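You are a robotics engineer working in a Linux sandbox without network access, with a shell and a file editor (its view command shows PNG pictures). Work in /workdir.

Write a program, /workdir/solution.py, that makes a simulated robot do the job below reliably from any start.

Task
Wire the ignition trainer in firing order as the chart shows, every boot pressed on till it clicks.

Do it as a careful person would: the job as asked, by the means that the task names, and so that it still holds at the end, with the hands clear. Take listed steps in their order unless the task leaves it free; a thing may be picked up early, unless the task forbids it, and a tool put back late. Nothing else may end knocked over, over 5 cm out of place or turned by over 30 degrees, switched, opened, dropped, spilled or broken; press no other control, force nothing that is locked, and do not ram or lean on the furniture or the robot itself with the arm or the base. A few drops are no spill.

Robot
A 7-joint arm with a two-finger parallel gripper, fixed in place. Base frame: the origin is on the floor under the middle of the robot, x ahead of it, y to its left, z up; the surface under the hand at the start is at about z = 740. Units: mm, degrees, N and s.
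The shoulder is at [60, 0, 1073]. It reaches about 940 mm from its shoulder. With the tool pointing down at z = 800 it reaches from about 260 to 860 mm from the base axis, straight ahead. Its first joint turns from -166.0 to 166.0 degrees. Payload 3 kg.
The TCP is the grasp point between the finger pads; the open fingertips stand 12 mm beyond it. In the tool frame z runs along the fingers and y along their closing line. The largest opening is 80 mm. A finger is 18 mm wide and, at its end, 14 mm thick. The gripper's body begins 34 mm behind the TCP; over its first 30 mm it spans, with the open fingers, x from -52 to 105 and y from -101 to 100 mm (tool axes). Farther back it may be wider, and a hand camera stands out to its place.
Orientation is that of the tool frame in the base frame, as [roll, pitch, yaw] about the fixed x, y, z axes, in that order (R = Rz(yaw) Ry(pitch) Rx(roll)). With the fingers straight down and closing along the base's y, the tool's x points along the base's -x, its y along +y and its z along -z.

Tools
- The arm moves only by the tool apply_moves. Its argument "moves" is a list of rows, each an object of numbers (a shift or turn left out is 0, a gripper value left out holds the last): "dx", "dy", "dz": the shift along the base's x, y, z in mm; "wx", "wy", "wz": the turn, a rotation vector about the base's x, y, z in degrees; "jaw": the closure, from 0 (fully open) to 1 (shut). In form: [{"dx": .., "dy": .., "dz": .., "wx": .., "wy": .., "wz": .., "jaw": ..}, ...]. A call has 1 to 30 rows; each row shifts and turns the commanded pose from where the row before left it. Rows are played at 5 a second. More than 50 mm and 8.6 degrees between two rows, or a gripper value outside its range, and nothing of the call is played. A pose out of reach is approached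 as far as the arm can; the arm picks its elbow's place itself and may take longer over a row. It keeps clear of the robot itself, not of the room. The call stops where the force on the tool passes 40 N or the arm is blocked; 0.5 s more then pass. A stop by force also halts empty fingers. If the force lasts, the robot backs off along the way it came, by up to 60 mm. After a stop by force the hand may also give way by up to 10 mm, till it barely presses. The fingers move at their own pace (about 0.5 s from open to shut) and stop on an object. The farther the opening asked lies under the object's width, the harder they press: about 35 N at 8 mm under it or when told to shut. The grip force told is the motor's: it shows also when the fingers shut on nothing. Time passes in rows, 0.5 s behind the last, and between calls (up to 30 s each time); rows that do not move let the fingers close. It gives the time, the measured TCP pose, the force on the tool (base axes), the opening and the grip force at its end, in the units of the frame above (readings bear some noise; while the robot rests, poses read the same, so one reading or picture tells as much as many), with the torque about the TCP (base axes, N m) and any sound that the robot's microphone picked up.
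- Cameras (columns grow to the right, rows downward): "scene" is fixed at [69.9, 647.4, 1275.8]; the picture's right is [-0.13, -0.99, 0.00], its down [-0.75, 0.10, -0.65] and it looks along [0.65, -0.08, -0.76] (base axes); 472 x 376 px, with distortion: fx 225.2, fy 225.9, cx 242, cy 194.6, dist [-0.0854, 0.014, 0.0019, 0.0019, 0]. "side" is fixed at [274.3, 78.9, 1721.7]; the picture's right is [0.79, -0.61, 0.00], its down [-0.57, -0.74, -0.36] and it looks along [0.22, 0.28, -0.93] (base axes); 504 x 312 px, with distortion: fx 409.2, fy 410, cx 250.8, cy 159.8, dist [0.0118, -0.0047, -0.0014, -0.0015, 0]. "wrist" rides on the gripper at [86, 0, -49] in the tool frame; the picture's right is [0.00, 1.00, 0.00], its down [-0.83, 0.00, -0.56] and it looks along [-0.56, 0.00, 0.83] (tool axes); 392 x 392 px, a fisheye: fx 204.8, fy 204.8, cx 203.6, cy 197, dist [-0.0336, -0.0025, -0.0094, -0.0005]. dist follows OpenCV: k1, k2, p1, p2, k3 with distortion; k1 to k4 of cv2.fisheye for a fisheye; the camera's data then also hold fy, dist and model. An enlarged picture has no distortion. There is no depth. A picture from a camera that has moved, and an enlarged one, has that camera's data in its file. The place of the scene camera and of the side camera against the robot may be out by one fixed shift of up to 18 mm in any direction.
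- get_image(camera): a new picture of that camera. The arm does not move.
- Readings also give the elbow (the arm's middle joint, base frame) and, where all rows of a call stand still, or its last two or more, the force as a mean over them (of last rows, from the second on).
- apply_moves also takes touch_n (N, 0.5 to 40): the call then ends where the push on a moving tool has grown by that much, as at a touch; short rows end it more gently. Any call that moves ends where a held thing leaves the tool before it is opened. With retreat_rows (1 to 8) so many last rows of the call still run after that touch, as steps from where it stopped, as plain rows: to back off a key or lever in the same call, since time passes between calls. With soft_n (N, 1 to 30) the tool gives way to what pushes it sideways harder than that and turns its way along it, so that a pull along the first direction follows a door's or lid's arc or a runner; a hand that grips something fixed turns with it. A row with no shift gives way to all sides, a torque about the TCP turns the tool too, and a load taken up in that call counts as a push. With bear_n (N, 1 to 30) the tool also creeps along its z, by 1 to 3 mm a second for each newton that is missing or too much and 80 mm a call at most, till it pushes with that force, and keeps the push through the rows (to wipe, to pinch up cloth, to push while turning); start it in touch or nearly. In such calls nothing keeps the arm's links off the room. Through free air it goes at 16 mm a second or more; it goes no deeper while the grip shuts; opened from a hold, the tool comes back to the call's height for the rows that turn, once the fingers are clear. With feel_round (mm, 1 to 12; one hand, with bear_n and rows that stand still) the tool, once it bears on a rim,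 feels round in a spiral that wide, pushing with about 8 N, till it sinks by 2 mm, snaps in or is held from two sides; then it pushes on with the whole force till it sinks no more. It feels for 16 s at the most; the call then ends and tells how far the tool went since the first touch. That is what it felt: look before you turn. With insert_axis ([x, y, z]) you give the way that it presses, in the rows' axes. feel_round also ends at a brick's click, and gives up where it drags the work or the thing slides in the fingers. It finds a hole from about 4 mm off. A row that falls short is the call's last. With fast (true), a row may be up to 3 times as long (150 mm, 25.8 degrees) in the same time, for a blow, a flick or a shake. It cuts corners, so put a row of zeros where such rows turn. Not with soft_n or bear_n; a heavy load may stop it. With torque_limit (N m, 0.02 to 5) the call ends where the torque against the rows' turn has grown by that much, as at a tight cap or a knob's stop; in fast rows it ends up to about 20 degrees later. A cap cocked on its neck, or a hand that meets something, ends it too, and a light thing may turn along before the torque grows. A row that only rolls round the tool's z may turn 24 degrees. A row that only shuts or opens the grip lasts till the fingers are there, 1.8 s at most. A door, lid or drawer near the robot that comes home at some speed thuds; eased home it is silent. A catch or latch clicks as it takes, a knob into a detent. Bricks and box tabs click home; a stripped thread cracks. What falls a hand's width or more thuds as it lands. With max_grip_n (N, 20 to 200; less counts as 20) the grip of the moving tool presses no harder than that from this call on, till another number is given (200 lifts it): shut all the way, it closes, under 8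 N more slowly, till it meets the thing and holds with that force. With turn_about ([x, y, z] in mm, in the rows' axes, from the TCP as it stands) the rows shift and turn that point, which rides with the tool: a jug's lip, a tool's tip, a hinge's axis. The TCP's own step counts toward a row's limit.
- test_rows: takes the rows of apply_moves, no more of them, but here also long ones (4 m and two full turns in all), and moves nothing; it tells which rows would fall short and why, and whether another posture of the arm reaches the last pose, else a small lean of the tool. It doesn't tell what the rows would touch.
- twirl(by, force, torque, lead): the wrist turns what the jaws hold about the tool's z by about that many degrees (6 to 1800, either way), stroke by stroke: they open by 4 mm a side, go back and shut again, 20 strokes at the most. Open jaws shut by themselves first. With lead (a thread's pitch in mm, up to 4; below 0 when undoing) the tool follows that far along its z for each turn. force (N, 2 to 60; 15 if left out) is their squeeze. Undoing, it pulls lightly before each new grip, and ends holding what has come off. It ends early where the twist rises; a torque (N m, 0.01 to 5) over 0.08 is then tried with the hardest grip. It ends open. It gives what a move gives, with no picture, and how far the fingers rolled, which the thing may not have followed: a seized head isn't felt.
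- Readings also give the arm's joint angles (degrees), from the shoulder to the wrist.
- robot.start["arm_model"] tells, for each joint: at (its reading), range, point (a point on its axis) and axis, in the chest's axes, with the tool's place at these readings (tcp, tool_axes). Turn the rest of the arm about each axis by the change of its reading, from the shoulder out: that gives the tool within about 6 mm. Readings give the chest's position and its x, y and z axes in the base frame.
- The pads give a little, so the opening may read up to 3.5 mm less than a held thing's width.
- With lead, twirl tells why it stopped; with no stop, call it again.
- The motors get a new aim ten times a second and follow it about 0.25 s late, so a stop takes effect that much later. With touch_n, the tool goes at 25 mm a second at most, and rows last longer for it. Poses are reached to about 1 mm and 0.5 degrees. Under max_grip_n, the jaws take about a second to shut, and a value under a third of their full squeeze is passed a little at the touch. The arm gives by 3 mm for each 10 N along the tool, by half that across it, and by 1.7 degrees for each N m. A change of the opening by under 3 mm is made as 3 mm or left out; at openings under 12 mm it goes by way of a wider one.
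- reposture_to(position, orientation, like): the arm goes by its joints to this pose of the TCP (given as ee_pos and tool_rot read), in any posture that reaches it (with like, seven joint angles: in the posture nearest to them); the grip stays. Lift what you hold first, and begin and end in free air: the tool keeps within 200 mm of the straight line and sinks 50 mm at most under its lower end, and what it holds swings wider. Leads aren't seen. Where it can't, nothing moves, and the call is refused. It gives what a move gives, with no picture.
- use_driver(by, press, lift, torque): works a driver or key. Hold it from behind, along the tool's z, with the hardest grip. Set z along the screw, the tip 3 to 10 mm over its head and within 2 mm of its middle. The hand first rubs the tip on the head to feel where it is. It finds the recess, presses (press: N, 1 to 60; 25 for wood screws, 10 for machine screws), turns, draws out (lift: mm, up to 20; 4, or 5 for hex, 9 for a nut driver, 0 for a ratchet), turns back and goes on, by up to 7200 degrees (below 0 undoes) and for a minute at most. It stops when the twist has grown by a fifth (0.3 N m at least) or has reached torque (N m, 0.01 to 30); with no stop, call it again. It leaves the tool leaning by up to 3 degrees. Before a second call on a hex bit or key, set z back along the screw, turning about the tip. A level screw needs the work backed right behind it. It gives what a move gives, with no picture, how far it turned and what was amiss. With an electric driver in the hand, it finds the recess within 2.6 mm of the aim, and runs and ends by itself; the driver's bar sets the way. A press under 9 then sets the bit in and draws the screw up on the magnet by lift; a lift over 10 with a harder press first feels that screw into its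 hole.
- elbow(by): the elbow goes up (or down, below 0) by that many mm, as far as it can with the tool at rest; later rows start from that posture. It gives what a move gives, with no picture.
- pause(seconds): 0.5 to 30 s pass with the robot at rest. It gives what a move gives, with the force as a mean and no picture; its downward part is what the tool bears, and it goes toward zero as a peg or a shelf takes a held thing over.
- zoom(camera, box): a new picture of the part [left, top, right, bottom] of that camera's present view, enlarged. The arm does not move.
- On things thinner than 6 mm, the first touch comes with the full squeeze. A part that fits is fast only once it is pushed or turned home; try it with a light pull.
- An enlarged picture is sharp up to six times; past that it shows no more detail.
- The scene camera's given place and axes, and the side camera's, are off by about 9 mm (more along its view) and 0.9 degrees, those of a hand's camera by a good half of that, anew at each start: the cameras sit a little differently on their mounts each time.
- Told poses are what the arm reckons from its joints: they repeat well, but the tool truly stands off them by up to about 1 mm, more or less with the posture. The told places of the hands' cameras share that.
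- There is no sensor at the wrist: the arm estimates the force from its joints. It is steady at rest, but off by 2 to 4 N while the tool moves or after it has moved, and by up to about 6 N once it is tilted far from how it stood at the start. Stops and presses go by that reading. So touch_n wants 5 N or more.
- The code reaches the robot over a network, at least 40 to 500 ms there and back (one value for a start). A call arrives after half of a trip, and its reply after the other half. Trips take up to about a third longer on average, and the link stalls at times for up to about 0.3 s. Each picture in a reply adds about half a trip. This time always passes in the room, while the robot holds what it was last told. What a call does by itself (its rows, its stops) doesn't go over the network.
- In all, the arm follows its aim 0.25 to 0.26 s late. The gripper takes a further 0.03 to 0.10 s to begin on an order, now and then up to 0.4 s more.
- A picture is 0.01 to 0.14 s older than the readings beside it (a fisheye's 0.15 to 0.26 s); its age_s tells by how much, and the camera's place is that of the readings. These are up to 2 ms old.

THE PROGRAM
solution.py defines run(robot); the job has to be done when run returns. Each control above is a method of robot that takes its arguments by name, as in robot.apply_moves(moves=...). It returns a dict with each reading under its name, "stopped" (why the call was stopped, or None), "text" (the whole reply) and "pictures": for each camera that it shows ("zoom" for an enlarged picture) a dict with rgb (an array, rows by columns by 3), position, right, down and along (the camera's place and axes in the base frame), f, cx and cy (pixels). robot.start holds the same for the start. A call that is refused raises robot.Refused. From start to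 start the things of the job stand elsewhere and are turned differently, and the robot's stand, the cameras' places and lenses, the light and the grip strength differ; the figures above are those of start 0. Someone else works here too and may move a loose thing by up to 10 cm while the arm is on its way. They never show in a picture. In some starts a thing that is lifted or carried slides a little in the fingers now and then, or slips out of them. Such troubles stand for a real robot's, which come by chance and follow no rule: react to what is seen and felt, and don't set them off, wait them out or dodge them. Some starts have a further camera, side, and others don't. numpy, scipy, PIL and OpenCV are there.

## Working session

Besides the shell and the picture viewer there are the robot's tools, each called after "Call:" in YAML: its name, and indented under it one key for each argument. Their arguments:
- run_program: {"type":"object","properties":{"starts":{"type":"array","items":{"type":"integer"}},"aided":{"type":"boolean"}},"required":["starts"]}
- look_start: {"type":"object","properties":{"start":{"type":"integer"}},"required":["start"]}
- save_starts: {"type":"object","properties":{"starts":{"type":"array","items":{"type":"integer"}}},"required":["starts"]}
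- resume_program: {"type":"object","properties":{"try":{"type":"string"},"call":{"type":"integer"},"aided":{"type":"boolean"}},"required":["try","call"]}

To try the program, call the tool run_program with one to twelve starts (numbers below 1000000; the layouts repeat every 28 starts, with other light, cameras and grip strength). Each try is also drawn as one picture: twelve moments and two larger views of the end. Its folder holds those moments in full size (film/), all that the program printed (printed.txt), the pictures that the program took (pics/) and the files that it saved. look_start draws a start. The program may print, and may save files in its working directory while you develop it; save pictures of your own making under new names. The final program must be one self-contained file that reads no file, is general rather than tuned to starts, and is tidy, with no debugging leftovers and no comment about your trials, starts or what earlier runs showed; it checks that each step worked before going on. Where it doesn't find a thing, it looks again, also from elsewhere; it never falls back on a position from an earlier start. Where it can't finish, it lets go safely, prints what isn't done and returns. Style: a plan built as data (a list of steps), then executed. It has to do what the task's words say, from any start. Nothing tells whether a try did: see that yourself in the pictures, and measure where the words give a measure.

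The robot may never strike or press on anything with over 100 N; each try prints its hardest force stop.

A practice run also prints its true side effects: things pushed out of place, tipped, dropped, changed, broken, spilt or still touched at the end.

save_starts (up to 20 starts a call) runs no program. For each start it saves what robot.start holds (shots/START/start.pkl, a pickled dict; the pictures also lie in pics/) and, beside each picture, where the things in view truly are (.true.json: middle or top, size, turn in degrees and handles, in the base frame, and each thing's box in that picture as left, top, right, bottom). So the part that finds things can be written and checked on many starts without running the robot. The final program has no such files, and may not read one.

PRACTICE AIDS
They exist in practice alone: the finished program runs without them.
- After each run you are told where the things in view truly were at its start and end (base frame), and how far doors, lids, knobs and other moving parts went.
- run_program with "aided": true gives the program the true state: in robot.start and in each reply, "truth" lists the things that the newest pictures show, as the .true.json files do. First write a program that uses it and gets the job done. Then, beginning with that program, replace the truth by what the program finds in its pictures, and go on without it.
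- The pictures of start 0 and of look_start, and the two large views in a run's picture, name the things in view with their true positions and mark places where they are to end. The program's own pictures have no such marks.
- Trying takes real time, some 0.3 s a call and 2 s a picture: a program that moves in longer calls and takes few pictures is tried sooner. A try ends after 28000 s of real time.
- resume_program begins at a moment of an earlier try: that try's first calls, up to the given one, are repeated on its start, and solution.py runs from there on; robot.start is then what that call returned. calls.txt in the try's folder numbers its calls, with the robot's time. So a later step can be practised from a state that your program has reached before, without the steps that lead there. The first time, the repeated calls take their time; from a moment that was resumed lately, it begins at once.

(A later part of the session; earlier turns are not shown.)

```bash
cd /workdir && cat src/g_hand.py src/h_seat.py
```

```text
# ---------------------------------------------------------------- taking a boot by its cable

TRAVEL = 340.0       # TCP height that clears the leads' arches and the chart
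PINCH = 16.0         # the cable is best pinched this far behind the boot
STANDOFF = 45.0

Grasp = namedtuple("Grasp", "pos rot side reach slant opening")


def travel(arm, pos, rot):
    """Go over the top of everything to a pose."""
    height = max(TRAVEL, pos[2])
    path = [arm.within_reach(np.r_[arm.pos[:2], height], arm.rot)] if arm.pos[2] < height - 20 else []
    arm.follow(path + [arm.within_reach(np.r_[pos[:2], height], rot)])
    arm.lift_elbow()
    if norm(pos - arm.pos) > 3:
        arm.go(pos, rot, step=25)


def pinches(cable, wanted, firmness):
    """All ways to pinch a cable, which starts at a boot's tail, with what each costs.

    The fingers come from `side`, slanted toward the boot. They may be skewed against the
    cable, which then yields to them. `firmness` weighs the wish to come from `wanted`.
    """
    for index in (4, 5, *range(6, 28, 2)):
        reach, on_table = index * STRIDE, cable[index, 2] < 13
        tangent = unit((cable[index - 3] - cable[index + 3]) * [1, 1, not on_table])
        first = unit(wanted - dot(wanted, tangent) * tangent)
        for roll in range(-120, 121, 10):
            side = turn(tangent * roll) @ first
            for skew in (skew for skew in range(-48, 49, 12) if abs(skew) <= 2 * reach):
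                axis, opening = turn(side * skew) @ tangent, round(24 + 22 * np.tan(np.radians(abs(skew))))
                for slant in (45, 52, 38):
                    sine, cosine = np.sin(np.radians(slant)), np.cos(np.radians(slant))
                    x, z = sine * axis + cosine * side, cosine * axis - sine * side
                    cost = (firmness * abs(roll) + skew ** 2 / 40 + 2 * abs(slant - 45)
                            + 0.8 * reach + 15 * (reach > PINCH + STRIDE))
                    if z[2] < -0.3:
                        yield cost, Grasp(cable[index], np.c_[x, np.cross(z, x), z], side, reach, slant, opening)


def choose_grasp(arm, room, views, cable, wanted, firmness):
    """The cheapest pinch that the arm reaches, leaves the hand room and spares the fitted leads."""
    stubs = [trace(views, boot, 160)[0] for post, boot in room.seated.items()
             if "tower" in post and norm(boot.tail - cable[0]) < 130]
    fitted = np.vstack([np.empty((0, 3))] + stubs)
    others, best, least = np.r_[clutter(views, cable), fitted], None, np.inf
    for cost, grasp in sorted(pinches(cable, wanted, firmness), key=lambda option: option[0]):
        if cost > least:
            break
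        tips, jaws = finger_skin(grasp.opening), fingers(grasp.opening)
        shallow = np.clip(0.7 - room.hand_gap(grasp.pos, grasp.rot, tips), 1, None)
        grasp = grasp._replace(pos=grasp.pos + shallow * grasp.side)
        between = np.array([[(-9, 9), (-grasp.opening / 2, grasp.opening / 2), (-25, 12)]])
        if (shallow > 12.5 or room.hand_gap(grasp.pos, grasp.rot) < 3
                or cable_gap(fitted, grasp.pos, grasp.rot, between) < 1):
            continue
        ready = grasp.pos + STANDOFF * grasp.side
        way = [grasp.pos, (grasp.pos + ready) / 2] + [ready + rise * UP for rise in (0, 25, 50, 100, 150)]
        gap = min(room.hand_gap(way, grasp.rot), room.hand_gap(way[1:], grasp.rot, tips))
        own = cable_gap(cable[round(grasp.reach / STRIDE) + 20:], way, grasp.rot, np.r_[HAND, jaws])
        caught, pushed = (cable_gap(others, way, grasp.rot, boxes) for boxes in (jaws, HAND))
        cost += (5 * max(0, 9 - gap) + 3 * max(0, shallow - 8) + 3 * max(0, 4 - own)
                 + 6 * max(0, -caught) + max(0, 4 - pushed))
        if gap > 3 and cost < least and arm.reaches(grasp.pos, grasp.rot) and arm.reaches(ready, grasp.rot):
            best, least = grasp, cost
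            info = round(gap), round(own), round(caught), round(pushed), len(others)  # dev
    if best is None:
        raise Trouble("there is no room to pinch the cable")
    print("  grasp", best.pos.round(), "side", best.side.round(2), "y", best.rot[:, 1].round(2), best.reach, best.slant, best.opening, info, round(least))  # dev
    return best


def holding(arm):
    return 3 < arm.opening < 9


def pinch(arm, boot, grasp):
    """Go in from the standoff and close; returns the boot as expected in the tool's frame."""
    arm.feel(grasp.pos, grasp.rot)
    arm.open_to(0)
    print("  pinched", arm.opening, (arm.pos - grasp.pos).round(1), arm.force.round(1))  # dev
    if not holding(arm):
        raise Trouble("the fingers did not close on one cable")
    axis = turn([0, grasp.slant, 0]) @ UP
    return boot._replace(tail=grasp.reach * axis, axis=axis)


def look(arm, middle, reach, distance, stances):
    """Pictures of a place, one for each (azimuth, lean) of the hand."""
    arm.open_to(80)
    views = []
    for azimuth, lean in stances:
        rot = tool_axes(azimuth, lean)
        travel(arm, *arm.within_reach(arm.aim(middle, distance, rot), rot))
        views.append(arm.view(middle, reach))
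    return views


def take_loose(arm, room, boot, cable, views):
    """Pinch the cable of a boot that lies about, after a last look that it is still there."""
    print("  cable", cable[::4][:5].round().tolist())  # dev
    grasp = choose_grasp(arm, room, views, cable, UP, 1)
    arm.open_to(grasp.opening)
    travel(arm, grasp.pos + STANDOFF * grasp.side, grasp.rot)
    arm.robot.tag = "close"  # dev
    views = [arm.view(boot.middle, 60)]
    arm.robot.tag = ""  # dev
    fits = [match_edges(views, match_shape(views, boot._replace(kind=kind)), leeway=(4, 0.2)) for kind in LENGTH]
    seen = max(fits, key=lambda fit: fit.merit)
    print("  close", seen.middle.round(1), seen.axis.round(2), [round(float(f.merit), 2) for f in fits])  # dev
    if seen.kind != boot.kind or seen.merit < 0.3 or angle(seen.tail - views[0].at, boot.tail - views[0].at) > 3:
        raise Trouble("the %s boot is not where it was seen" % boot.kind)
    return pinch(arm, boot, grasp)


def take_hanging(arm, room, step, turned):
    """Pinch the free end of a lead whose other end is seated."""
    anchor = room.seated[step.partner]
    arm.robot.tag = "arch"  # dev
    stances = np.array([(395, 12), (360, 12), (325, 12), (350, -15)]) + [turned, 0]
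    views = look(arm, anchor.tail + [20, -45, 10], 145, 290, stances)
    arm.robot.tag = ""  # dev
    cable, showing = trace(views, anchor)
    cable = cable[::-1]
    boot = match_shape(views, Boot(step.kind, step.colour, cable[0], unit(cable[0] - cable[3]), 0))
    print("  arch", cable[0].round(), round(azimuth_of(cable[37] - cable[-1]) % 360), showing.mean().round(2), "off", norm(boot.tail - cable[0]).round(), round(boot.merit, 2))  # dev
    if showing.mean() < 0.7 or boot.merit < 0.35 or norm(boot.tail - cable[0]) > 18 or room.clearance(cable[0]) < 0:
        raise Trouble("the lead could not be followed to its free end")
    grasp = choose_grasp(arm, room, views, cable, heading(0), 0.25)
    arm.open_to(grasp.opening)
    travel(arm, grasp.pos + STANDOFF * grasp.side, grasp.rot)
    return pinch(arm, boot, grasp)


# ---------------------------------------------------------------- seating a boot

ENGAGE = {"short": 4.0, "long": 9.0}     # how far a boot slips on before it resists
DEPTH = {"short": 12.0, "long": 25.5}    # how far a seated boot's mouth is under the post's top
OVER = {"short": 30.0, "long": 150.0}    # how far over its post a boot arrives
SLACK = {"short": 20.5, "long": 25.0}    # a boot farther than this from the TCP is pinched anew


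def in_world(arm, held):
    return held._replace(tail=arm.pos + arm.rot @ held.tail, axis=arm.rot @ held.axis)


def measure_held(arm, held, post=None):
    """See how the boot hangs in the fingers, or stands on `post` below them."""
    if not holding(arm):
        raise Trouble("the cable slipped out")
    boot, length = in_world(arm, held), LENGTH[held.kind]
    pivot, slides = (arm.pos, np.arange(-12, 28, 3.0)) if post is None else (post, np.arange(-6, 7, 2.0))
    reach = dot(boot.tail - pivot, boot.axis)
    arm.robot.tag = "held"  # dev
    view = arm.view(boot.middle, 45 + norm(held.tail) / 5)
    arm.robot.tag = ""  # dev
    swings = np.arange(-24, 25, 4.0)
    tries = grid(swings, swings[2:-2], slides)
    axes = turn(tries[:, :2] @ [arm.rot[:, 1], np.cross(boot.axis, arm.rot[:, 1])]) @ boot.axis
    tails = boot.tail + reach * (axes - boot.axis) + tries[:, 2:] * axes
    middles, cables = tails + axes * length / 2, tails + np.linspace(0.1, 0.5, 5)[:, None, None] * (arm.pos - tails)
    rough = (boot_score([view], boot)(middles, axes) - 0.002 * norm(tries)
             + 0.2 * view.sample(view.cable[boot.colour], cables, 0.7).mean(0))
    edges, play = edge_score(view, boot), 12 + reach / 4 if post is None else 2

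    def score(middles, axes):
        stray = np.maximum(norm(np.cross(pivot - middles, axes)) - play, 0)
        return edges(middles, axes) - 0.03 * stray - 0.002 * angle(axes, boot.axis)

    # One picture tells distance poorly, so the best guess at each distance is refined.
    order, fits = np.argsort(-rough), []
    for i in order[np.sort(np.unique(norm(middles - view.at)[order] // 3, return_index=True)[1])[:12]]:
        guess = boot._replace(tail=tails[i], axis=axes[i])
        fits.append(changed(guess, *climb(lambda x: score(*nudged(guess, x)), np.zeros(5), [2, 2, 2, 0.1, 0.1])))
    best = max(fits, key=lambda fit: fit.merit)
    boot = match_edges([view], best, leeway=(2, 0.1), reaches=(1.0, 0.6))
    held = boot._replace(tail=(boot.tail - arm.pos) @ arm.rot, axis=boot.axis @ arm.rot)
    print("  held", held.tail.round(1), held.axis.round(2), round(best.merit, 2), boot.mouth.round(1), round(angle(boot.axis, -UP)))  # dev
    if best.merit < 0.3 and post is not None:
        return measure_held(arm, held)
    if best.merit < 0.3:
        raise Trouble("the boot does not show below the fingers")
    return held


def upright(held, azimuth, tilt=(0, 0)):
    """Tool axes that hang the held boot mouth down, the hand toward `azimuth`.

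    `tilt` leans the cable to the hand's front side and toward the hand; a lead that hangs
    in the fingers turns like a weathervane to where its cable leans.
    """
    rot = tool_axes(azimuth, 45)
    lean = turn(tilt[0] * heading(azimuth) + tilt[1] * heading(azimuth + 90))
    return lean @ turn(swing(rot @ held.axis, -UP)) @ rot


def mouth_at(held, place, rot):
    return place - rot @ held.mouth, rot


def press(arm, held, top, limit=36):
    """Slip the boot over its post, stand it straight and push till it clicks."""
    boot, start = in_world(arm, held), arm.pos
    engaged = top - ENGAGE[held.kind] * UP - boot.mouth
    asked = engaged + (boot.mouth - boot.tail) * [1, 1, 0] - 2 * UP
    arm.play(arm.rows([(start + engaged, arm.rot), (start + asked, arm.rot)], 2.5) + [STILL] * 2)
    while True:
        depth = top[2] - in_world(arm, held).mouth[2]
        print("   ", round(depth, 1), arm.force.round(1), arm.opening, arm.reply.get("heard", ""))  # dev
        clicked = "snap" in str(arm.reply.get("heard"))
        if clicked or arm.reply["stopped"] or arm.force[2] > limit or depth > DEPTH[held.kind] + 10:
            break
        step = -(3.0 if arm.force[2] < 22 else 1.5) * UP
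        arm.play([(step / 2, np.zeros(3))] * 2 + [STILL] * 2)
        asked = asked + step
    if not arm.reply["stopped"]:
        arm.play([((arm.pos - start - asked) * UP / 2, np.zeros(3))] * 2)
    return clicked


def hover(arm, held, top, rot):
    """Bring the boot's mouth to just over a post, by sight."""
    for height in (20, 9, 9, 9, 9):
        arm.follow([mouth_at(held, top + height * UP, rot)], step=10)
        held = measure_held(arm, held)
        if height < 10 and norm(in_world(arm, held).mouth - top - height * UP) < 2.5:
            arm.follow([mouth_at(held, top + 3 * UP, rot)], step=3)
            return held
    raise Trouble("the boot does not hold still in the fingers")


def standing(arm, held, top, depth):
    """The held boot as it would stand on its post, with its mouth `depth` under the top."""
    tail = top + (LENGTH[held.kind] - depth) * UP
    return held._replace(tail=(tail - arm.pos) @ arm.rot, axis=-UP @ arm.rot)


def on_post(arm, held, top):
    boot = in_world(arm, held)
    return norm(np.cross(top - boot.mouth, boot.axis)) < 7


def shorten(arm, held, top, depth):
    """With the boot hung on its post, let the fingers glide down the cable and pinch it again."""
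    shot(arm, "hung")  # dev
    arm.open_to(14)
    arm.go(top + (LENGTH[held.kind] - depth + PINCH) * UP, step=8)
    arm.open_to(0)
    shot(arm, "slid")  # dev
    return measure_held(arm, standing(arm, held, top, depth), top)


def working_axes(arm, held, step, tilt):
    """The tool axes nearest to the step's azimuth with which the arm reaches the post."""
    places = POSTS[step.post] + np.outer([-DEPTH[held.kind], OVER[held.kind]], UP)
    for azimuth in range(step.azimuth, 310, -5):
        rot = upright(held, azimuth, tilt)
        if all(arm.reaches(*mouth_at(held, place, rot), margin=20) for place in places):
            print("  azimuth", azimuth)  # dev
            return azimuth, rot
    raise Trouble("the arm does not reach %s" % step.post)


def seat(arm, held, step, tilt):
    """Put the held boot on its post and press it home."""
    top, engage, depth = POSTS[step.post], ENGAGE[held.kind], DEPTH[held.kind]
    for _ in range(3):
        held = measure_held(arm, held)
        held = hover(arm, held, top, working_axes(arm, held, step, tilt)[1])
        if norm(held.tail) > SLACK[held.kind]:
            arm.follow([mouth_at(held, top - (engage + 2) * UP, arm.rot)], step=3)
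            held = shorten(arm, held, top, engage)
        if on_post(arm, held, top) and press(arm, held, top):
            return
        print("  missed"); shot(arm, "missed")  # dev
        # The cable may have buckled over a boot that is nearly home.
        with suppress(Trouble):
            held = measure_held(arm, standing(arm, held, top, depth - 3), top)
            if on_post(arm, held, top):
                held = shorten(arm, held, top, depth - 3)
                if on_post(arm, held, top) and press(arm, held, top):
                    return
        arm.go(arm.pos + (depth + 20) * UP, step=10)
    raise Trouble("the boot did not click")


def bend_forward(arm):
    """Kink the cable over its seated boot, so that the lead arches toward the cap."""
    arm.open_to(26)
    start = arm.pos + 8 * UP
    arm.follow([(start, arm.rot), (start + 20 * heading(262), arm.rot), (start, arm.rot)], step=4)


def let_go(arm, distance):
    """Open a little and back the fingers off the cable."""
    arm.open_to(max(18, arm.opening))
    arm.feel(*arm.within_reach(arm.pos - distance * arm.rot[:, 2], arm.rot))
```

```bash
cd /workdir && cat src/i_job.py src/f_room.py; cat dev/x8.py
```

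```text
# ---------------------------------------------------------------- the job

# `partner` is the post at the lead's other end, `azimuth` the side from which the hand works.
# It works from the right, so the leads are fitted from left to right.
Step = namedtuple("Step", "post kind colour partner azimuth")

PLAN = [
    Step("plug 1", "long", "red", "tower 1", 395),
    Step("tower 1", "short", "red", "plug 1", 390),
    Step("plug 2", "long", "red", "tower 2", 395),
    Step("tower 2", "short", "red", "plug 2", 385),
    Step("plug 3", "long", "red", "tower 3", 395),
    Step("tower 3", "short", "red", "plug 3", 358),
    Step("middle tower", "short", "blue", "coil", 378),
    Step("plug 4", "long", "red", "tower 4", 395),
    Step("tower 4", "short", "red", "plug 4", 342),
]

CARRY = 400.0        # TCP height at which a dangling lead clears the arches
PATIENCE = 6         # the job is given up when one step has been tried so often

# Where loose boots are looked for: middle, half width, half depth and height.
AREAS = {"left": ((-290, 30), 160, 260, 20), "right": ((250, 10), 160, 260, 20),
         "front": ((0, -120), 200, 80, 20), "trainer": ((-20, 40), 210, 200, 170)}


def survey(arm, room, area, colour, turned):
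    """The boots that lie in one area, and the pictures that show them."""
    (x, y), wide, deep, high = AREAS[area]
    middle = np.array([x, y, 0.0])
    home = azimuth_of(-arm.origin @ arm.axes - middle) + turned
    arm.robot.tag = "survey"  # dev
    views = look(arm, middle, max(wide, deep), 450, [(home + side, 0) for side in (-65, 0, 65)])
    arm.robot.tag = ""  # dev
    places = middle + grid(np.arange(-wide, wide, 4.0), np.arange(-deep, deep, 4.0), np.arange(10, high, 6.0))
    boots = [boot for boot in find_boots(views, room, places, colour) if boot.merit > 0.38]
    for b in boots: print("  seen", b.kind, b.middle.round(), b.axis.round(2), round(b.merit, 2))  # dev
    return boots, views


def find_loose(arm, room, step, setbacks):
    """A loose boot for this step, the start of its cable, and the pictures that show them."""
    areas = ["left", "right"] if POSTS[step.post][0] < 0 else ["right", "left"]
    areas = ["front", "trainer"] if step.colour == "blue" else ["trainer"] * (setbacks > 0) + areas
    for area in areas:
        boots, views = survey(arm, room, area, step.colour, turning(setbacks))
        for boot in (boot for boot in boots if boot.kind == step.kind):
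            cable, showing = trace(views, boot, 120)
            print("  showing", showing[:15].mean().round(2))  # dev
            if showing[:15].mean() > 0.5:
                return boot, cable, views
    raise Trouble("no loose %s boot was found" % step.kind)


def turning(setbacks):
    """After a setback, things are looked at from other sides."""
    return (0, -20, 20)[setbacks % 3]


def route(arm, room, held, step):
    """The way from where the boot was pinched to over its post, and the boot's tilt there."""
    top, boot = POSTS[step.post], in_world(arm, held)
    over = top + OVER[held.kind] * UP
    if step.partner in room.seated or step.colour == "blue":
        azimuth, rot = working_axes(arm, held, step, (0, 0))
        if boot.mouth[1] < -70:
            way = [(np.r_[arm.pos[0], -125, 110], arm.rot), (np.array([80, -100, 200.0]), tool_axes(360))]
        else:
            way = [(arm.pos + max(0, top[2] + 25 - boot.mouth[2]) * UP, arm.rot)]
        return way + [mouth_at(held, over + 65 * heading(azimuth) * (step.colour == "blue"), rot)], (0, 0)
    # The dangling end has to come down between the plugs and the cap; leads from the left curl away from there.
    tilt = (11, 8) if arm.pos[0] < 0 else (12, 4)
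    azimuth, rot = working_axes(arm, held, step, tilt)
    inward, beside = np.r_[arm.pos[0], max(arm.pos[1], -60), 320], np.r_[arm.pos[0], 20, CARRY]
    way = [(arm.pos + 100 * UP, arm.rot), (inward, arm.rot), (beside, upright(held, azimuth, (4, -12))),
           (beside, upright(held, azimuth, (14, -4))), (np.r_[top[:2], CARRY], rot)]
    return [arm.within_reach(*pose) for pose in way] + [mouth_at(held, over, rot)], tilt


def put_back(arm, passed):
    """Carry the held boot back through the poses that it passed, to where it was pinched."""
    (pos, rot), *way = passed
    above = np.r_[arm.pos[:2], max(arm.pos[2], passed[-1][0][2])]
    arm.follow([(above, arm.rot)] + way[::-1] + [(pos + 30 * UP, rot)], step=15)
    arm.feel(pos + 5 * UP, rot)


def connect(arm, room, step, setbacks):
    """Take the boot, bring it to its post and seat it; put it back if that fails."""
    if step.partner in room.seated:
        held = take_hanging(arm, room, step, turning(setbacks))
    else:
        held = take_loose(arm, room, *find_loose(arm, room, step, setbacks))
    shot(arm, "pinched")  # dev
    top, passed = POSTS[step.post], [(arm.pos, arm.rot)]
    try:
        way, tilt = route(arm, room, held, step)
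        for pose in way:
            arm.follow([pose], step=20)
            passed.append(pose)
            if not holding(arm):
                raise Trouble("the cable slipped out")
        truth(arm, "")  # dev
        seat(arm, held, step, tilt)
    except Trouble as trouble:  # dev
        print("trouble:", trouble); shot(arm, "trouble")  # dev
        if holding(arm): put_back(arm, passed)  # dev
        raise  # dev
    except Trouble:
        if holding(arm):
            put_back(arm, passed)
        raise
    shot(arm, "pressed " + step.post)  # dev
    room.seated[step.post] = Boot(step.kind, step.colour, top + (LENGTH[step.kind] - DEPTH[step.kind]) * UP, -UP, 1)
    if step.colour == "red" and step.partner not in room.seated:
        bend_forward(arm)
    let_go(arm, 50 if step.kind == "long" else 130)


def inspect(arm, room):
    """Look at the posts whose boots clicked, and forget those that are bare or whose boot has risen."""
    arm.robot.tag = "inspect"  # dev
    views = look(arm, np.array([-20, 50, 110.0]), 135, 300, [(azimuth, 5) for azimuth in (200, 250, 290, 340)])
    arm.robot.tag = ""  # dev
    covers = [np.max([view.rubber, *view.cable.values()], 0) for view in views]
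    for post, boot in list(room.seated.items()):
        spot = POSTS[post] + 2 * heading(np.arange(0, 360, 60))
        covered = sorted(view.sample(cover, spot, 1).mean() for view, cover in zip(views, covers))
        rise = (match_edges(views, boot).middle - boot.middle)[2]
        print("  inspect", post, np.round(covered, 1), round(rise, 1))  # dev
        if covered[1] < 0.35 or rise > 5:
            del room.seated[post]


def undone(room):
    return [step for step in PLAN if step.post not in room.seated]


def wire(arm, room):
    """Work through the plan till every boot is seen on its post."""
    tries = Counter()
    for _ in range(3 * PATIENCE):
        try:
            if tries:
                let_go(arm, 100)
                inspect(arm, room)
            for step in undone(room):
                print("STEP", step.post)  # dev
                tries[step] += 1
                connect(arm, room, step, tries[step] - 1)
                travel(arm, *arm.within_reach(np.r_[arm.pos[:2], TRAVEL], arm.rot)); shot(arm, "done " + step.post); truth(arm, step.post)  # dev
            inspect(arm, room)
            if not undone(room):
                return
        except (Trouble, arm.robot.Refused) as trouble:
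            print("setback:", trouble)
        if any(tries[step] >= PATIENCE for step in undone(room)):
            break
    with suppress(Trouble, arm.robot.Refused):
        let_go(arm, 100)
        travel(arm, *arm.within_reach(np.r_[arm.pos[:2], TRAVEL], arm.rot))


def run(robot):
    left = PLAN
    for turned in (0, -15, 15):
        try:
            arm = Arm(robot)
            arm.open_to(80)
            find_board(arm, turned)
            calibrate(arm, turned)
            room = Room(find_chart(arm))
        except (Trouble, robot.Refused) as trouble:
            print("setback:", trouble)
            continue
        wire(arm, room)
        left = undone(room)
        break
    if left:
        print("Not done: no boot is seated on", ", ".join(step.post for step in left))
    else:
        print("All nine boots clicked and were seen on their posts.")
    print("!! left", [step.post for step in left])  # dev
# ---------------------------------------------------------------- room for the hand

# The hand and its shut fingers, as boxes in the tool's frame.
HAND = np.array([[(-18, 18), (-100, 100), (-60, -35)], [(-23, 23), (-100, 100), (-105, -75)],
                 [(-52, -28), (-13, 13), (-84, -46)], [(79, 103), (-15, 15), (-70, -39)],
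                 [(30, 75), (-8, 8), (-92, -72)], [(-42, 42), (-42, 42), (-240, -115)]], float)
FINGERS = np.array([[(-9, 9), (-13, 13), (-12, 12)], [(-10, 10), (-24, 24), (-30, -23)]], float)


def skin(boxes, pitch):
    """Points over the faces of boxes."""
    faces = []
    for box in boxes:
        points = grid(*[np.linspace(low, high, int((high - low) / pitch) + 2) for low, high in box])
        faces.append(points[np.any((points == box[:, 0]) | (points == box[:, 1]), 1)])
    return np.vstack(faces)


def fingers(opening):
    return FINGERS + np.outer([0, 1, 0], [-opening / 2, opening / 2])


@lru_cache
def finger_skin(opening):
    return skin(fingers(opening), 9)


HAND_SKIN = skin(HAND, 14)

# Upright cylinders (x, y, radius, top) and boxes (x, y, half length, half depth, top).
CYLINDERS = ([(0, 0, 53, 72), (-125, 10, 30, 84), (-125, 10, 11, 120)]
             + [(x, y, 9, z) for x, y, z in TOWERS]
             + [(x, y, r, z) for name, (x, y, _) in POSTS.items() if "plug" in name
                for r, z in ((12, 68), (6, 95))])
BOXES = [(0, 0, 2000, 2000, 0), (-20, 45, 160, 100, 6), (-20, 115, 140, 27, 48), (65, 0, 13, 20, 55)]


class Room:
    """The things on the table: the trainer, the chart and the seated boots."""

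    def __init__(self, chart):
        self.chart, self.seated = chart, {}

    def clearance(self, points):
        x, y, z = np.moveaxis(points, -1, 0)
        boots = [(*boot.tail[:2], 11, boot.tail[2] + 5) for boot in self.seated.values()]
        gaps = [np.maximum(np.hypot(x - a, y - b) - r, z - top) for a, b, r, top in CYLINDERS + boots]
        gaps += [np.max([abs(x - a) - long, abs(y - b) - deep, z - top], 0)
                 for a, b, long, deep, top in BOXES]
        if self.chart is not None:
            across, back, _ = np.moveaxis((points - self.chart * [1, 1, 0]) @ turn(UP * self.chart[2]), -1, 0)
            front = (z - CHART_SLOPE * back) / np.hypot(1, CHART_SLOPE)
            gaps.append(np.max([abs(across) - CHART_WIDTH / 2, front, z - CHART_HEIGHT], 0) - 6)
        return np.min(gaps, 0)

    def hand_gap(self, places, rot, parts=HAND_SKIN):
        """The least clearance of the hand with the TCP at any of these places."""
        return self.clearance(np.reshape(places, (-1, 1, 3)) + parts @ rot.T).min()


def cable_gap(cable, places, rot, boxes):
    """The clearance between a cable (bar two stray points) and parts of the hand at these places."""
    local = (cable[:, None] - np.reshape(places, (-1, 3))) @ rot
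    gaps = np.max(abs(local[:, :, None] - boxes.mean(2)) - np.ptp(boxes, axis=2) / 2, 3).min((1, 2))
    return np.sort(np.r_[gaps, 100, 100, 100])[2] - CABLE_RADIUS


def run(robot):
    arm,room=resumed(robot,2); step=PLAN[2]
    axis=turn([0,45,0])@UP; held=Boot('long','red',16*axis,axis,1)
    way,tilt=route(arm,room,held,step)
    for k,pose in enumerate(way):
        arm.follow([pose],step=20)
        shot2(arm,f'w{k}',arm.pos-40*UP)
```

View /workdir/view/a.png

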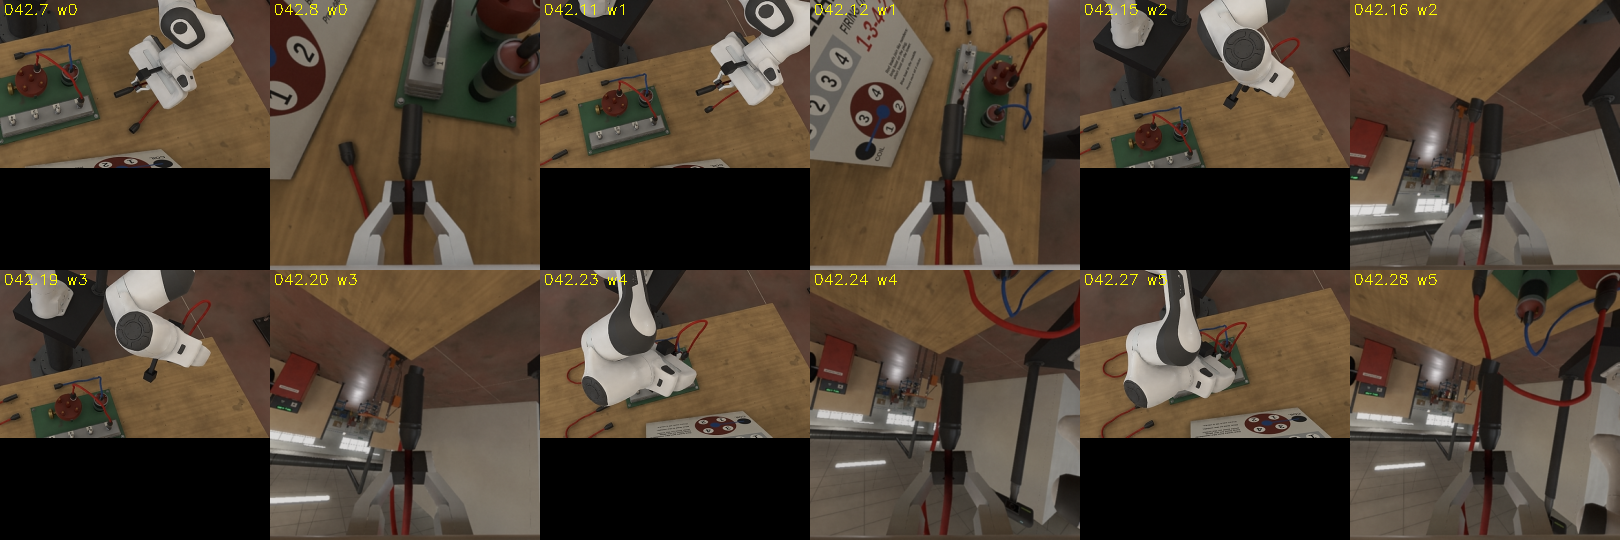

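```bash
cd /workdir && cat src/d_trainer.py src/e_boots.py src/e_cable.py; cat dev/r198.py; cat dev/xc.py dev/wrap.py
```

```text
# ---------------------------------------------------------------- finding the trainer

def spot_green(views):
    """The middle of the largest green patch on the table, in the views' frame."""
    xs, ys = np.arange(-100, 950, 10.0), np.arange(-900, 900, 10.0)
    points = grid(xs, ys, [6.0])
    green = sum(view.sample(is_green(view.rgb), points) for view in views)
    green = cv2.GaussianBlur((green * (norm(points) < 950)).reshape(len(xs), -1), (0, 0), 8)
    return points[green.argmax()] if green.max() > 0.08 else None


def fit_board(view, near):
    """Match the green board, the red cap and the plug block: (x, y, yaw) and the fit's merit."""
    flat = grid(np.arange(-195, 160, 10.0), np.arange(-70, 165, 10.0), [6.0])
    x, y = flat[:, 0], flat[:, 1]
    on_board = (abs(x + 20) < 160) & (abs(y - 45) < 100)
    on_cap, on_block = np.hypot(x, y) < 45, (abs(x + 20) < 140) & (abs(y - 115) < 27)
    points = flat + np.outer(66 * on_cap + 42 * on_block, UP)
    green_weight = np.where(on_board & ~on_cap & ~on_block, 1, -1)
    green, red = is_green(view.rgb), is_reddish(view.rgb)

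    def score(poses):
        placed = points @ turn(np.outer(-poses[:, 2], UP)) + (poses * [1, 1, 0])[:, None]
        total = view.sample(green, placed) @ green_weight + 2 * view.sample(red, placed) @ on_cap
        return total / len(points)

    shifts = np.arange(-100, 101, 20.0)
    poses = grid(near[0] + shifts, near[1] + shifts, np.arange(0, 360, 15.0))
    return climb(score, poses[score(poses).argmax()], [12, 12, 8])


def find_board(arm, turned):
    """Set the arm's frame roughly on the trainer, and the camera's white on the plug block."""
    scene = arm.robot.start["pictures"]["scene"]["rgb"].shape
    for bearing in (None, 45, 0, 90, -45):
        if bearing is not None:
            arm.go(heading(bearing) * 400 + 330 * UP, tool_axes(bearing + 180))
        picture = arm.robot.zoom(camera="scene", box=[0, 0, scene[1], scene[0]])["pictures"]["zoom"]
        below = arm.view(arm.pos + arm.rot @ (CAMERA_AT + 300 * CAMERA_AXES[:, 2]), 450)
        near = spot_green([View(picture).place(arm.origin, arm.axes), below])
        if near is None:
            continue
        rot = tool_axes(azimuth_of(near) + 180 + turned, -15)
        arm.go(arm.aim(near, 380, rot), rot)
        view = arm.view(near, 250)
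        (x, y, yaw), merit = fit_board(view, near)
        print("board", near, x, y, yaw, merit)  # dev
        if merit > 0.15:
            arm.origin, arm.axes = arm.origin + [x, y, 0], turn(UP * yaw)
            block = grid([-95, -85, -25, -15, 45, 55], [105, 115, 125], [48.0])
            view.place(arm.origin, arm.axes)
            arm.gain = 120 / np.median(view.sample(view.rgb, block, 120), 0)
            return
    raise Trouble("the trainer was not found")


def brass_tops(view):
    """The towers' brass tops in a picture, as (tower index, pixel) pairs."""
    rgb = cv2.GaussianBlur(view.rgb, (0, 0), 1)
    r, g, b = np.moveaxis(rgb, 2, 0)
    brass = (g > 0.62 * r) & (g < 0.95 * r) & (b < 0.58 * g) & (r > 50)
    count, labels, stats, middles = cv2.connectedComponentsWithStats(brass.astype(np.uint8))
    radius = 3.5 * view.f / norm(view.at - TOWERS[-1])
    spots = []
    for label in range(1, count):
        if 0.8 < stats[label, cv2.CC_STAT_AREA] / radius ** 2 < 5:
            blob = (labels == label).astype(np.uint8)
            rim = cv2.dilate(blob, np.ones((9, 9))) > cv2.dilate(blob, np.ones((5, 5)))
            if np.median(g[rim]) < 0.75 * g[blob > 0].mean():
                spots.append(middles[label])
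    if len(spots) < 4:
        return []
    offsets = np.array(spots)[None] - view.project(TOWERS)[:, None]
    misses = norm(offsets[None] - offsets.reshape(-1, 1, 1, 2))
    miss = misses[np.minimum(misses.min(2), 2 * radius).sum(1).argmin()]
    pairs = [(i, spots[row.argmin()]) for i, row in enumerate(miss) if row.min() < 2 * radius]
    return pairs if len(pairs) >= 4 else []


def adjust(arm, sightings):
    """Fit the camera's error on the hand and the trainer's pose to the towers as seen."""
    origin, axes = arm.origin, arm.axes

    def misses(x):
        frame = origin + x[6:9], axes @ turn(UP * x[9])
        errors = [view.place(*frame, x[:6]).project(TOWERS[i]) - pixel for view, i, pixel in sightings]
        return np.r_[np.ravel(errors), x[:3] / 5, x[3:6] / 0.6, x[8] / 1.5]

    fit = least_squares(misses, np.zeros(10), loss="soft_l1")
    arm.mount, arm.origin, arm.axes = fit.x[:6], origin + fit.x[6:9], axes @ turn(UP * fit.x[9])
    return np.sqrt(np.mean(fit.fun[:-7] ** 2))


def calibrate(arm, turned):
    """Look at the towers from several sides; set the exact frame and the camera's place."""
    sightings, cap = [], 98 * UP
    for azimuth, lean, camera in ((180, 0, (-110, 0, 165)), (270, -34, (-90, 0, 190)),
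                                  (270, -34, (90, 0, 190)), (360, 0, (110, 0, 165)),
                                  (325, 40, (85, -60, 140)), (395, 35, (80, 55, 150))):
        rot = tool_axes(azimuth + turned, lean)
        arm.go(*arm.within_reach(cap + turn(UP * turned) @ camera - rot @ CAMERA_AT, rot))
        view = arm.view(cap, 58)
        sightings += [(view, i, pixel) for i, pixel in brass_tops(view)]
    if len(sightings) < 16:
        raise Trouble("the towers were not found")
    error = adjust(arm, sightings)
    print("calibrated", len(sightings), error, arm.mount.round(2), arm.origin.round(1), azimuth_of(arm.axes[:, 0]))  # dev
    if error > 3:
        raise Trouble("the towers' sightings disagree")


def fit_chart(view):
    """Match the white foot of the chart: the middle of its front edge and its turn, and the fit's merit."""
    least, most = view.rgb.min(2), view.rgb.max(2)
    white = cv2.blur(((least > 85) & (least > 0.83 * most)).astype(np.float32), (3, 3))
    across, back = grid(np.arange(-245, 250, 10.0), np.arange(-35, 40, 10.0)).T
    points = np.c_[across, back, CHART_SLOPE * np.maximum(back, 0)]
    weight = np.where((abs(across) < CHART_WIDTH / 2) & (back > 0), 1, -1)

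    def score(poses):
        placed = points @ turn(np.outer(-poses[:, 2], UP)) + (poses * [1, 1, 0])[:, None]
        return view.sample(white, placed) @ weight / np.sum(weight > 0)

    poses = grid(np.arange(-200, 201, 20.0), np.arange(190, 400, 15.0), np.arange(-40, 41, 8.0))
    return climb(score, poses[score(poses).argmax()], [15, 10, 6])


def find_chart(arm):
    """Where the chart stands (x, y, yaw), or None if it shows from nowhere."""
    for x in (0, -120, 120):
        arm.go(np.array([x, 20, 330.0]), tool_axes(270))
        pose, merit = fit_chart(arm.view(np.array([0, 280, 60.0]), 400))
        print("chart", pose.round(), merit)  # dev
        if merit > 0.3:
            return pose
    return None


# ---------------------------------------------------------------- finding boots

LENGTH = {"short": 36.0, "long": 60.0}
RADIUS = {"short": 10.5, "long": 9.0}
TAPER, TAIL_RADIUS, CABLE_RADIUS = 11.8, 4.9, 3.5
GLARE = 0.4     # pixels by which a bright background eats into a dark outline


class Boot(namedtuple("Boot", "kind colour tail axis merit")):
    """A boot: `tail` is where its cable leaves it, `axis` points to its mouth."""

    @property
    def mouth(self):
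        return self.tail + LENGTH[self.kind] * self.axis

    @property
    def middle(self):
        return (self.tail + self.mouth) / 2

    @property
    def lying(self):
        return abs(self.axis[2]) < 0.25 and self.middle[2] < RADIUS[self.kind] + 4


def outline(kind, tails, axes, eye, sheen=0.1):
    """Points on the outlines of boots as seen from `eye`, and the outward directions there.

    The flanks lie `sheen` inside the true ones, since rubber shines at a grazing angle.
    """
    length, radius = LENGTH[kind], RADIUS[kind]
    tails, axes = tails[:, None], axes[:, None]
    side = unit(np.cross(axes, tails - eye))
    away = np.cross(side, axes)
    gap = np.maximum(dot(tails - eye, away), 2 * radius)[..., None]

    stations = np.tile(np.r_[2, 6, 10, 14, np.linspace(23, length - 2, 5)], 2)[:, None]
    signs = np.repeat([1, -1], 9)[:, None]
    radii = np.interp(stations, [0, TAPER], [TAIL_RADIUS, radius]) - sheen
    slope = (stations < TAPER) * (radius - TAIL_RADIUS) / TAPER
    centres = tails + stations * axes
    sine = np.clip((slope * dot(centres - eye, axes)[..., None] - radii) / gap, -1, 1)
    radial = signs * np.sqrt(1 - sine ** 2) * side + sine * away
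    flanks = centres + radii * radial, unit(radial - slope * axes)

    def rim(centre, out, size, arc, far):
        ray, arc = unit(centre - eye), np.radians(arc)[:, None]
        along = dot(ray, out)[..., None]
        return (centre + size * (np.cos(arc) * side + far * np.sin(arc) * away),
                unit(-far * along * np.cos(arc) * side + np.sin(arc) * unit(out - along * ray)))

    mouths = tails + length * axes
    mouth_shows, tail_shows = dot(eye - mouths, axes)[..., None] > 0, dot(tails - eye, axes)[..., None] > 0
    mouth = rim(mouths, axes, radius, np.linspace(35, 145, 7), np.where(mouth_shows, 1, -1))
    tail = rim(tails, -axes, np.where(tail_shows, CABLE_RADIUS, TAIL_RADIUS), np.linspace(60, 120, 4), -1)
    return [np.concatenate(parts, 1) for parts in zip(flanks, mouth, tail)]


def boot_score(views, boot):
    """A function that rates poses (middles, axes) of a boot by its dark shape and its cable."""
    length, blur = LENGTH[boot.kind], 3.0
    layers = [cv2.GaussianBlur(view.rubber, (0, 0), 0.6 * blur * view.scale(boot.middle)) for view in views]

    def score(middles, axes):
        tails, total = middles - axes * length / 2, 0
        stub = tails[:, None] - np.array([[3], [7], [11]]) * axes[:, None]
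        core = tails[:, None] + np.linspace(8, length - 4, 5)[:, None] * axes[:, None]
        for view, layer in zip(views, layers):
            points, outward = outline(boot.kind, tails, axes, view.at)
            inner, outer = (view.sample(layer, points + way * outward, np.nan) for way in (-blur, blur))
            total = total + (0.6 * np.nan_to_num(inner - outer).mean(1)
                             + 0.2 * view.sample(layer, core).mean(1)
                             + 0.2 * view.sample(view.cable[boot.colour], stub).mean(1))
        rim = RADIUS[boot.kind] * np.sqrt(1 - np.minimum(axes[:, 2] ** 2, 1))
        lowest = tails[:, 2] + np.minimum(TAPER * axes[:, 2], length * axes[:, 2]) - rim
        return total / len(views) + 0.02 * np.minimum(lowest + 2, 0)

    return score


def edge_score(view, boot):
    """A function that rates poses of a boot by the edges along its outline and its cable's."""
    pixel = 1 / view.scale(boot.middle)

    def strength(points, outward, filling):
        inner, outer = (view.sample(view.smooth, points + way * pixel * outward, np.nan) for way in (-1, 1))
        inside, outside = (view.sample(filling, points + way * pixel * outward) for way in (-3, 3))
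        step = norm(inner - outer)
        return np.nan_to_num(step / (step + 20) * (0.2 + 0.8 * inside) * (1 - 0.5 * outside)).mean(1)

    def score(middles, axes):
        tails = middles - axes * LENGTH[boot.kind] / 2
        sides = unit(np.cross(axes, tails - view.at))[:, None] * np.repeat([[1], [-1]], 3, 0)
        flanks = tails[:, None] - np.tile([[2], [5], [8]], (2, 1)) * axes[:, None] + CABLE_RADIUS * sides
        return (0.8 * strength(*outline(boot.kind, tails, axes, view.at), view.rubber)
                + 0.2 * strength(flanks, sides, view.cable[boot.colour]))

    return score


def nudged(boot, changes):
    """Middles and axes of a boot after changes of (shift, two tilts in radians)."""
    across = np.linalg.svd(boot.axis[None])[2][1:]
    return boot.middle + changes[:, :3], unit(boot.axis + changes[:, 3:] @ across)


def changed(boot, change, merit):
    (middle,), (axis,) = nudged(boot, change[None])
    return boot._replace(tail=middle - axis * LENGTH[boot.kind] / 2, axis=axis, merit=merit)


def match_shape(views, boot):
    """Move a boot onto the dark shape near it."""
    score = boot_score(views, boot)
    return changed(boot, *climb(lambda x: score(*nudged(boot, x)), np.zeros(5), [4, 4, 4, 0.25, 0.25]))


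def edges_near(view, boot, reach):
    """For each outline point the best edge within `reach`: its pixel, normal and strength."""
    (points,), (outward,) = outline(boot.kind, boot.tail[None], boot.axis[None], view.at)
    pixel = 1 / view.scale(boot.middle)
    offsets = np.linspace(-1, 1, 41) * max(reach, 1.5 * pixel)

    def along(image, extra):
        return view.sample(image, points[:, None] + (offsets[:, None] + extra) * outward[:, None], np.nan)

    step = norm(along(view.smooth, pixel) - along(view.smooth, -pixel))
    sides = (0.2 + 0.8 * along(view.rubber, -3 * pixel)) * (1 - 0.5 * along(view.rubber, 3 * pixel))
    strength = np.nan_to_num(step / (step + 20) * sides)
    found = points + offsets[strength.argmax(1), None] * outward
    return view.project(found), unit(view.project(found + outward) - view.project(found)), strength.max(1)


def match_edges(views, boot, leeway=(10, 0.5), reaches=(3.5, 2.5, 1.5, 1.0, 0.6)):
    """Lay a boot's outline on the edges in the pictures; `leeway` is for its place and tilt."""
    x, length = np.zeros(6), LENGTH[boot.kind]
    for reach in reaches:
        edges = [edges_near(view, changed(boot, x[:5], 0), reach) for view in views]

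        def misses(x):
            middles, axes = nudged(boot, x[None, :5])
            errors = [x / np.repeat([*leeway, 0.3], (3, 2, 1))]
            for view, (pixels, normals, strengths) in zip(views, edges):
                points = outline(boot.kind, middles - axes * length / 2, axes, view.at, 0.1 + x[5])[0][0]
                errors.append(1.5 * strengths * (dot(view.project(points) - pixels, normals) - GLARE))
            return np.concatenate(errors)

        x = least_squares(misses, x, loss="soft_l1", x_scale=[1, 1, 1, 0.05, 0.05, 0.3], max_nfev=12).x
    return changed(boot, x[:5], np.mean([strengths for _, _, strengths in edges]))


def find_boots(views, room, places, colour):
    """The boots on `colour` cables that the pictures show at any of these places."""
    depth, seen = np.zeros(len(places)), np.zeros(len(places))
    for view in views:
        inside = cv2.distanceTransform((view.rubber > 0.4).astype(np.uint8), cv2.DIST_L2, 3)
        depth += np.minimum(view.sample(inside, places) / view.scale(places), 6) / 6
        seen += view.sees(places)
    depth = depth / np.maximum(seen, 2)
    places, depth = places[depth > 0.55], depth[depth > 0.55]
    free = room.clearance(places) > 3
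    places, depth = places[free], depth[free]

    turns = np.arange(150)
    rise = (2 * turns + 1) / 150 - 1
    sphere = heading(137.5 * turns) * np.sqrt(1 - rise ** 2)[:, None] + np.outer(rise, UP)
    axes = np.tile(sphere, (5, 1))
    offsets = axes * np.repeat([-18, -9, 0, 9, 18], len(sphere))[:, None]
    boots = []
    for _ in range(14):
        if not len(places):
            break
        seed = places[depth.argmax()]
        showing, fits = [view for view in views if view.sees(seed)], []
        for kind in LENGTH:
            best = boot_score(showing, Boot(kind, colour, seed, UP, 0))(seed + offsets, axes).argmax()
            tail = seed + offsets[best] - axes[best] * LENGTH[kind] / 2
            fits.append(match_edges(showing, match_shape(showing, Boot(kind, colour, tail, axes[best], 0))))
        boot = max(fits, key=lambda fit: fit.merit)
        keep = norm(places - seed) > 16
        cable = np.mean([view.sample(view.cable[colour], boot.tail - np.outer([4, 8], boot.axis))
                         for view in showing])
        if boot.merit > 0.25 and cable > 0.3 and room.clearance(np.array([boot.tail, boot.middle])).min() > 0:
            keep &= off_segment(places, boot.tail, boot.mouth) > 16
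            boots.append(boot)
        places, depth = places[keep], depth[keep]
    boots.sort(key=lambda boot: -boot.merit)
    return [boot for i, boot in enumerate(boots)
            if all(off_segment(boot.middle, other.tail, other.mouth) > 12 for other in boots[:i])]


# ---------------------------------------------------------------- following cables

LEAD_LENGTH = 348.0     # a red lead's cable, from tail to tail
STRIDE = 4.0            # a traced cable is a row of points this far apart


def cable_layer(view, colour, near):
    """How much each pixel looks like the middle of a cable about as far away as `near`."""
    r, g, b = np.moveaxis(view.smooth, 2, 0)
    excess = r - np.maximum(g, b) if colour == "red" else b - np.maximum(r, g)
    radius = CABLE_RADIUS * view.scale(near)
    disc = cv2.getStructuringElement(cv2.MORPH_ELLIPSE, (2 * int(2.2 * radius) + 1,) * 2)
    narrow = cv2.morphologyEx(excess, cv2.MORPH_TOPHAT, disc) / np.maximum(excess, 20)
    return cv2.GaussianBlur(view.cable[colour] * ramp(narrow, 0.05, 0.35), (0, 0), 0.6 * radius)


def trace(views, boot, length=LEAD_LENGTH, width=600):
    """Follow the cable out of a boot by beam search: points along it, and how well each shows."""
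    layers = [cable_layer(view, boot.colour, boot.tail) for view in views]
    ring = np.vstack([[0, 0, 0], 0.08 * heading(np.arange(0, 360, 60)), 0.19 * heading(np.arange(0, 360, 40))])

    def showing(points):
        shown = np.sort([view.sample(layer, points, 0.2) for view, layer in zip(views, layers)], 0)
        return (shown.mean(0) + shown[-2]) / 2

    starts = boot.tail + grid(*[[-1.5, 0, 1.5]] * 3)
    paths, ways, totals = starts[:, None], np.tile(-boot.axis, (len(starts), 1)), np.zeros(len(starts))
    for _ in range(round(length / STRIDE)):
        first = unit(np.cross(ways, [0.43, 0.76, 0.49]))[:, None]
        second = np.cross(ways[:, None], first)
        ways = unit(ways[:, None] + ring[:, :1] * first + ring[:, 1:2] * second)
        points = paths[:, -1:] + STRIDE * ways
        totals = (totals[:, None] + showing(points) - 4 * dot(ring, ring) - (points[..., 2] < 1)).ravel()
        points, ways = points.reshape(-1, 3), ways.reshape(-1, 3)
        order = np.argsort(-totals)
        cells = np.round(np.c_[points / 2, 5 * ways][order]).astype(np.int64) @ 1009 ** np.arange(6)
        keep = order[np.sort(np.unique(cells, return_index=True)[1])[:width]]
        paths = np.concatenate([paths[keep // len(ring)], points[keep, None]], 1)
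        ways, totals = ways[keep], totals[keep]
    return np.maximum(paths[0], [-np.inf, -np.inf, CABLE_RADIUS + 1]), showing(paths[0])


def clutter(views, cable):
    """Points around the start of a cable at which all pictures show some other cable."""
    steps = np.arange(-150, 151, 5.0)
    points = cable[0] + grid(steps, steps, steps)
    points = points[points[:, 2] > 1]
    for view in views:
        layer = np.maximum(*(cable_layer(view, colour, cable[0]) for colour in view.cable))
        cv2.polylines(layer, [view.project(cable).astype(np.int32)], False, 0, int(12 * view.scale(cable[0])))
        points = points[view.sample(layer, points) > 0.45]
    return points


def resumed(robot,seated):
    now=dict(robot.start)
    pics={c:robot.get_image(camera=c)['pictures'][c] for c in ['scene', 'wrist', 'side']}
    robot.start=dict(now,pictures=pics,**{'arm_model': {'at': [44.73, -14.66, 0.67, 142.74, 0.27, 51.8, 45.21], 'range': [[-164.0, 164.0], [-99.0, 99.0], [-164.0, 164.0], [6.0, 174.0], [-164.0, 164.0], [-33.0, 179.0], [-209.0, 119.0]], 'point': [[60.0, 0.0, 0.0], [60.0, 0.0, 0.0], [3.2, -56.3, 305.7], [59.2, 0.6, 326.6], [307.6, 251.6, 154.7], [307.6, 251.6, 154.7], [369.7, 314.2, 47.9]], 'axis': [[0.0, 0.0, 1.0], [-0.7038, 0.7104, 0.0], [-0.1798, -0.1781, 0.9674], [-0.7118, 0.7024, -0.003], [0.5542, 0.559, -0.6168], [-0.7097, 0.7045, 0.0008], [0.0009, 0.002, -1.0]], 'slides': [False, False, False, False, False, False, False], 'tcp': [369.8, 314.4, -52.1], 'tool_axes': [[-1.0, -0.0001, -0.0009], [-0.0001, 1.0, 0.002], [0.0009, 0.002, -1.0]]}, 'tool_rot': [179.9, 0.0, 180.0], 'chest position': [0.0, -0.0, 1073.1]})
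    arm=Arm(robot); arm.reply=robot.pause(seconds=0.5)
    arm.origin,arm.axes,arm.mount,arm.gain=map(np.array,[[465.49041428886807, 366.2415465492714, 741.129627619725], [[0.7064735354757816, 0.7077394603046728, 0.0], [-0.7077394603046728, 0.7064735354757816, 0.0], [0.0, 0.0, 0.9999999999999999]], [2.170514693277268, -0.8949174360212618, 3.062227280840629, -0.130525534764797, 0.16196266762310188, 0.08327655165813194], [1.2712337970733643, 1.3435969352722168, 1.4331032037734985]])
    room=Room(np.array([-123.0, 262.0, -8.0]))
    for step in PLAN[:seated]: room.seated[step.post]=Boot(step.kind,step.colour,POSTS[step.post]+(LENGTH[step.kind]-DEPTH[step.kind])*UP,-UP,1)
    return arm,room
def shot2(arm,tag,P,w=260):
    r=arm.robot; r.tag=tag
    for cam in r.start['pictures']:
        if cam=='wrist': continue
        p=r.start['pictures'][cam]; v=View(p).place(arm.origin,arm.axes); c=v.project(np.array(P,float)); h=w*v.scale(np.array(P,float)); H,W=p['rgb'].shape[:2]
        c=np.clip(c,20,[W-20,H-20])
        r.zoom(camera=cam,box=[float(max(0,c[0]-h)),float(max(0,c[1]-h)),float(min(W,c[0]+h)),float(min(H,c[1]+h))])
    r.zoom(camera='wrist',box=[65.,60.,340.,335.])
    r.tag=''

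def shot(arm,tag,P=(-20,30,140),w=200):
    r=arm.robot; r.tag=tag
    for cam in ('scene',):
        p=r.start['pictures'][cam]; v=View(p).place(arm.origin,arm.axes); c=v.project(np.array(P,float)); h=w*v.scale(np.array(P,float)); H,W=p['rgb'].shape[:2]
        r.zoom(camera=cam,box=[float(max(0,c[0]-h)),float(max(0,c[1]-h*.8)),float(min(W,c[0]+h)),float(min(H,c[1]+h*.8))])
    r.tag=''
def truth(arm,tag):
    if 'truth' not in arm.robot.start: return
    seen={}
    for cam in ('scene','side'):
        if cam not in arm.robot.start['pictures']: continue
        for t in arm.robot.get_image(camera=cam).get('truth',[]):
            c=(np.array(t['centre'])-arm.origin)@arm.axes
            if 'boot' in t['name'] and c[2]>13: seen[tuple((c/6).round())]=f"{t['name'][0]}{c.round().astype(int).tolist()}{t.get('tilt','')}"
    print('   T',' '.join(seen.values()))
# ---- dev wrapper
import pickle, traceback, time, builtins
np.set_printoptions(suppress=True,linewidth=200)
_notes=[]
def print(*a,**k): _notes.append(f'{len(LOG.log):4d} '+' '.join(map(str,a)))
class _Log:
    def __init__(s,robot): s._r=robot; s.start=robot.start; s.Refused=robot.Refused; s.log=[('start',{},robot.start,'')]; s.tag=''
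    def __getattr__(s,n):
        f=getattr(s._r,n)
        def call(**k):
            r=f(**k); s.log.append((n,k,r,s.tag)); return r
        return call
_run=run
def run(robot):
    global LOG
    LOG=_Log(robot); t0=time.process_time()
    try: _run(LOG)
    except Exception: _notes.append('!! '+traceback.format_exc()[-600:])
    finally:
        builtins.print('cpu',round(time.process_time()-t0),'last',[n for n in _notes if 'STEP' in n][-1:],*[(n[-150:] if '!!' in n else n[:60]) for n in _notes if '!!' in n or 'setback' in n or 'missed' in n],sep=' ; ')
        open('notes.txt','w').write('\n'.join(_notes)+'\n'); pickle.dump(LOG.log,open('log.pkl','wb'))
```

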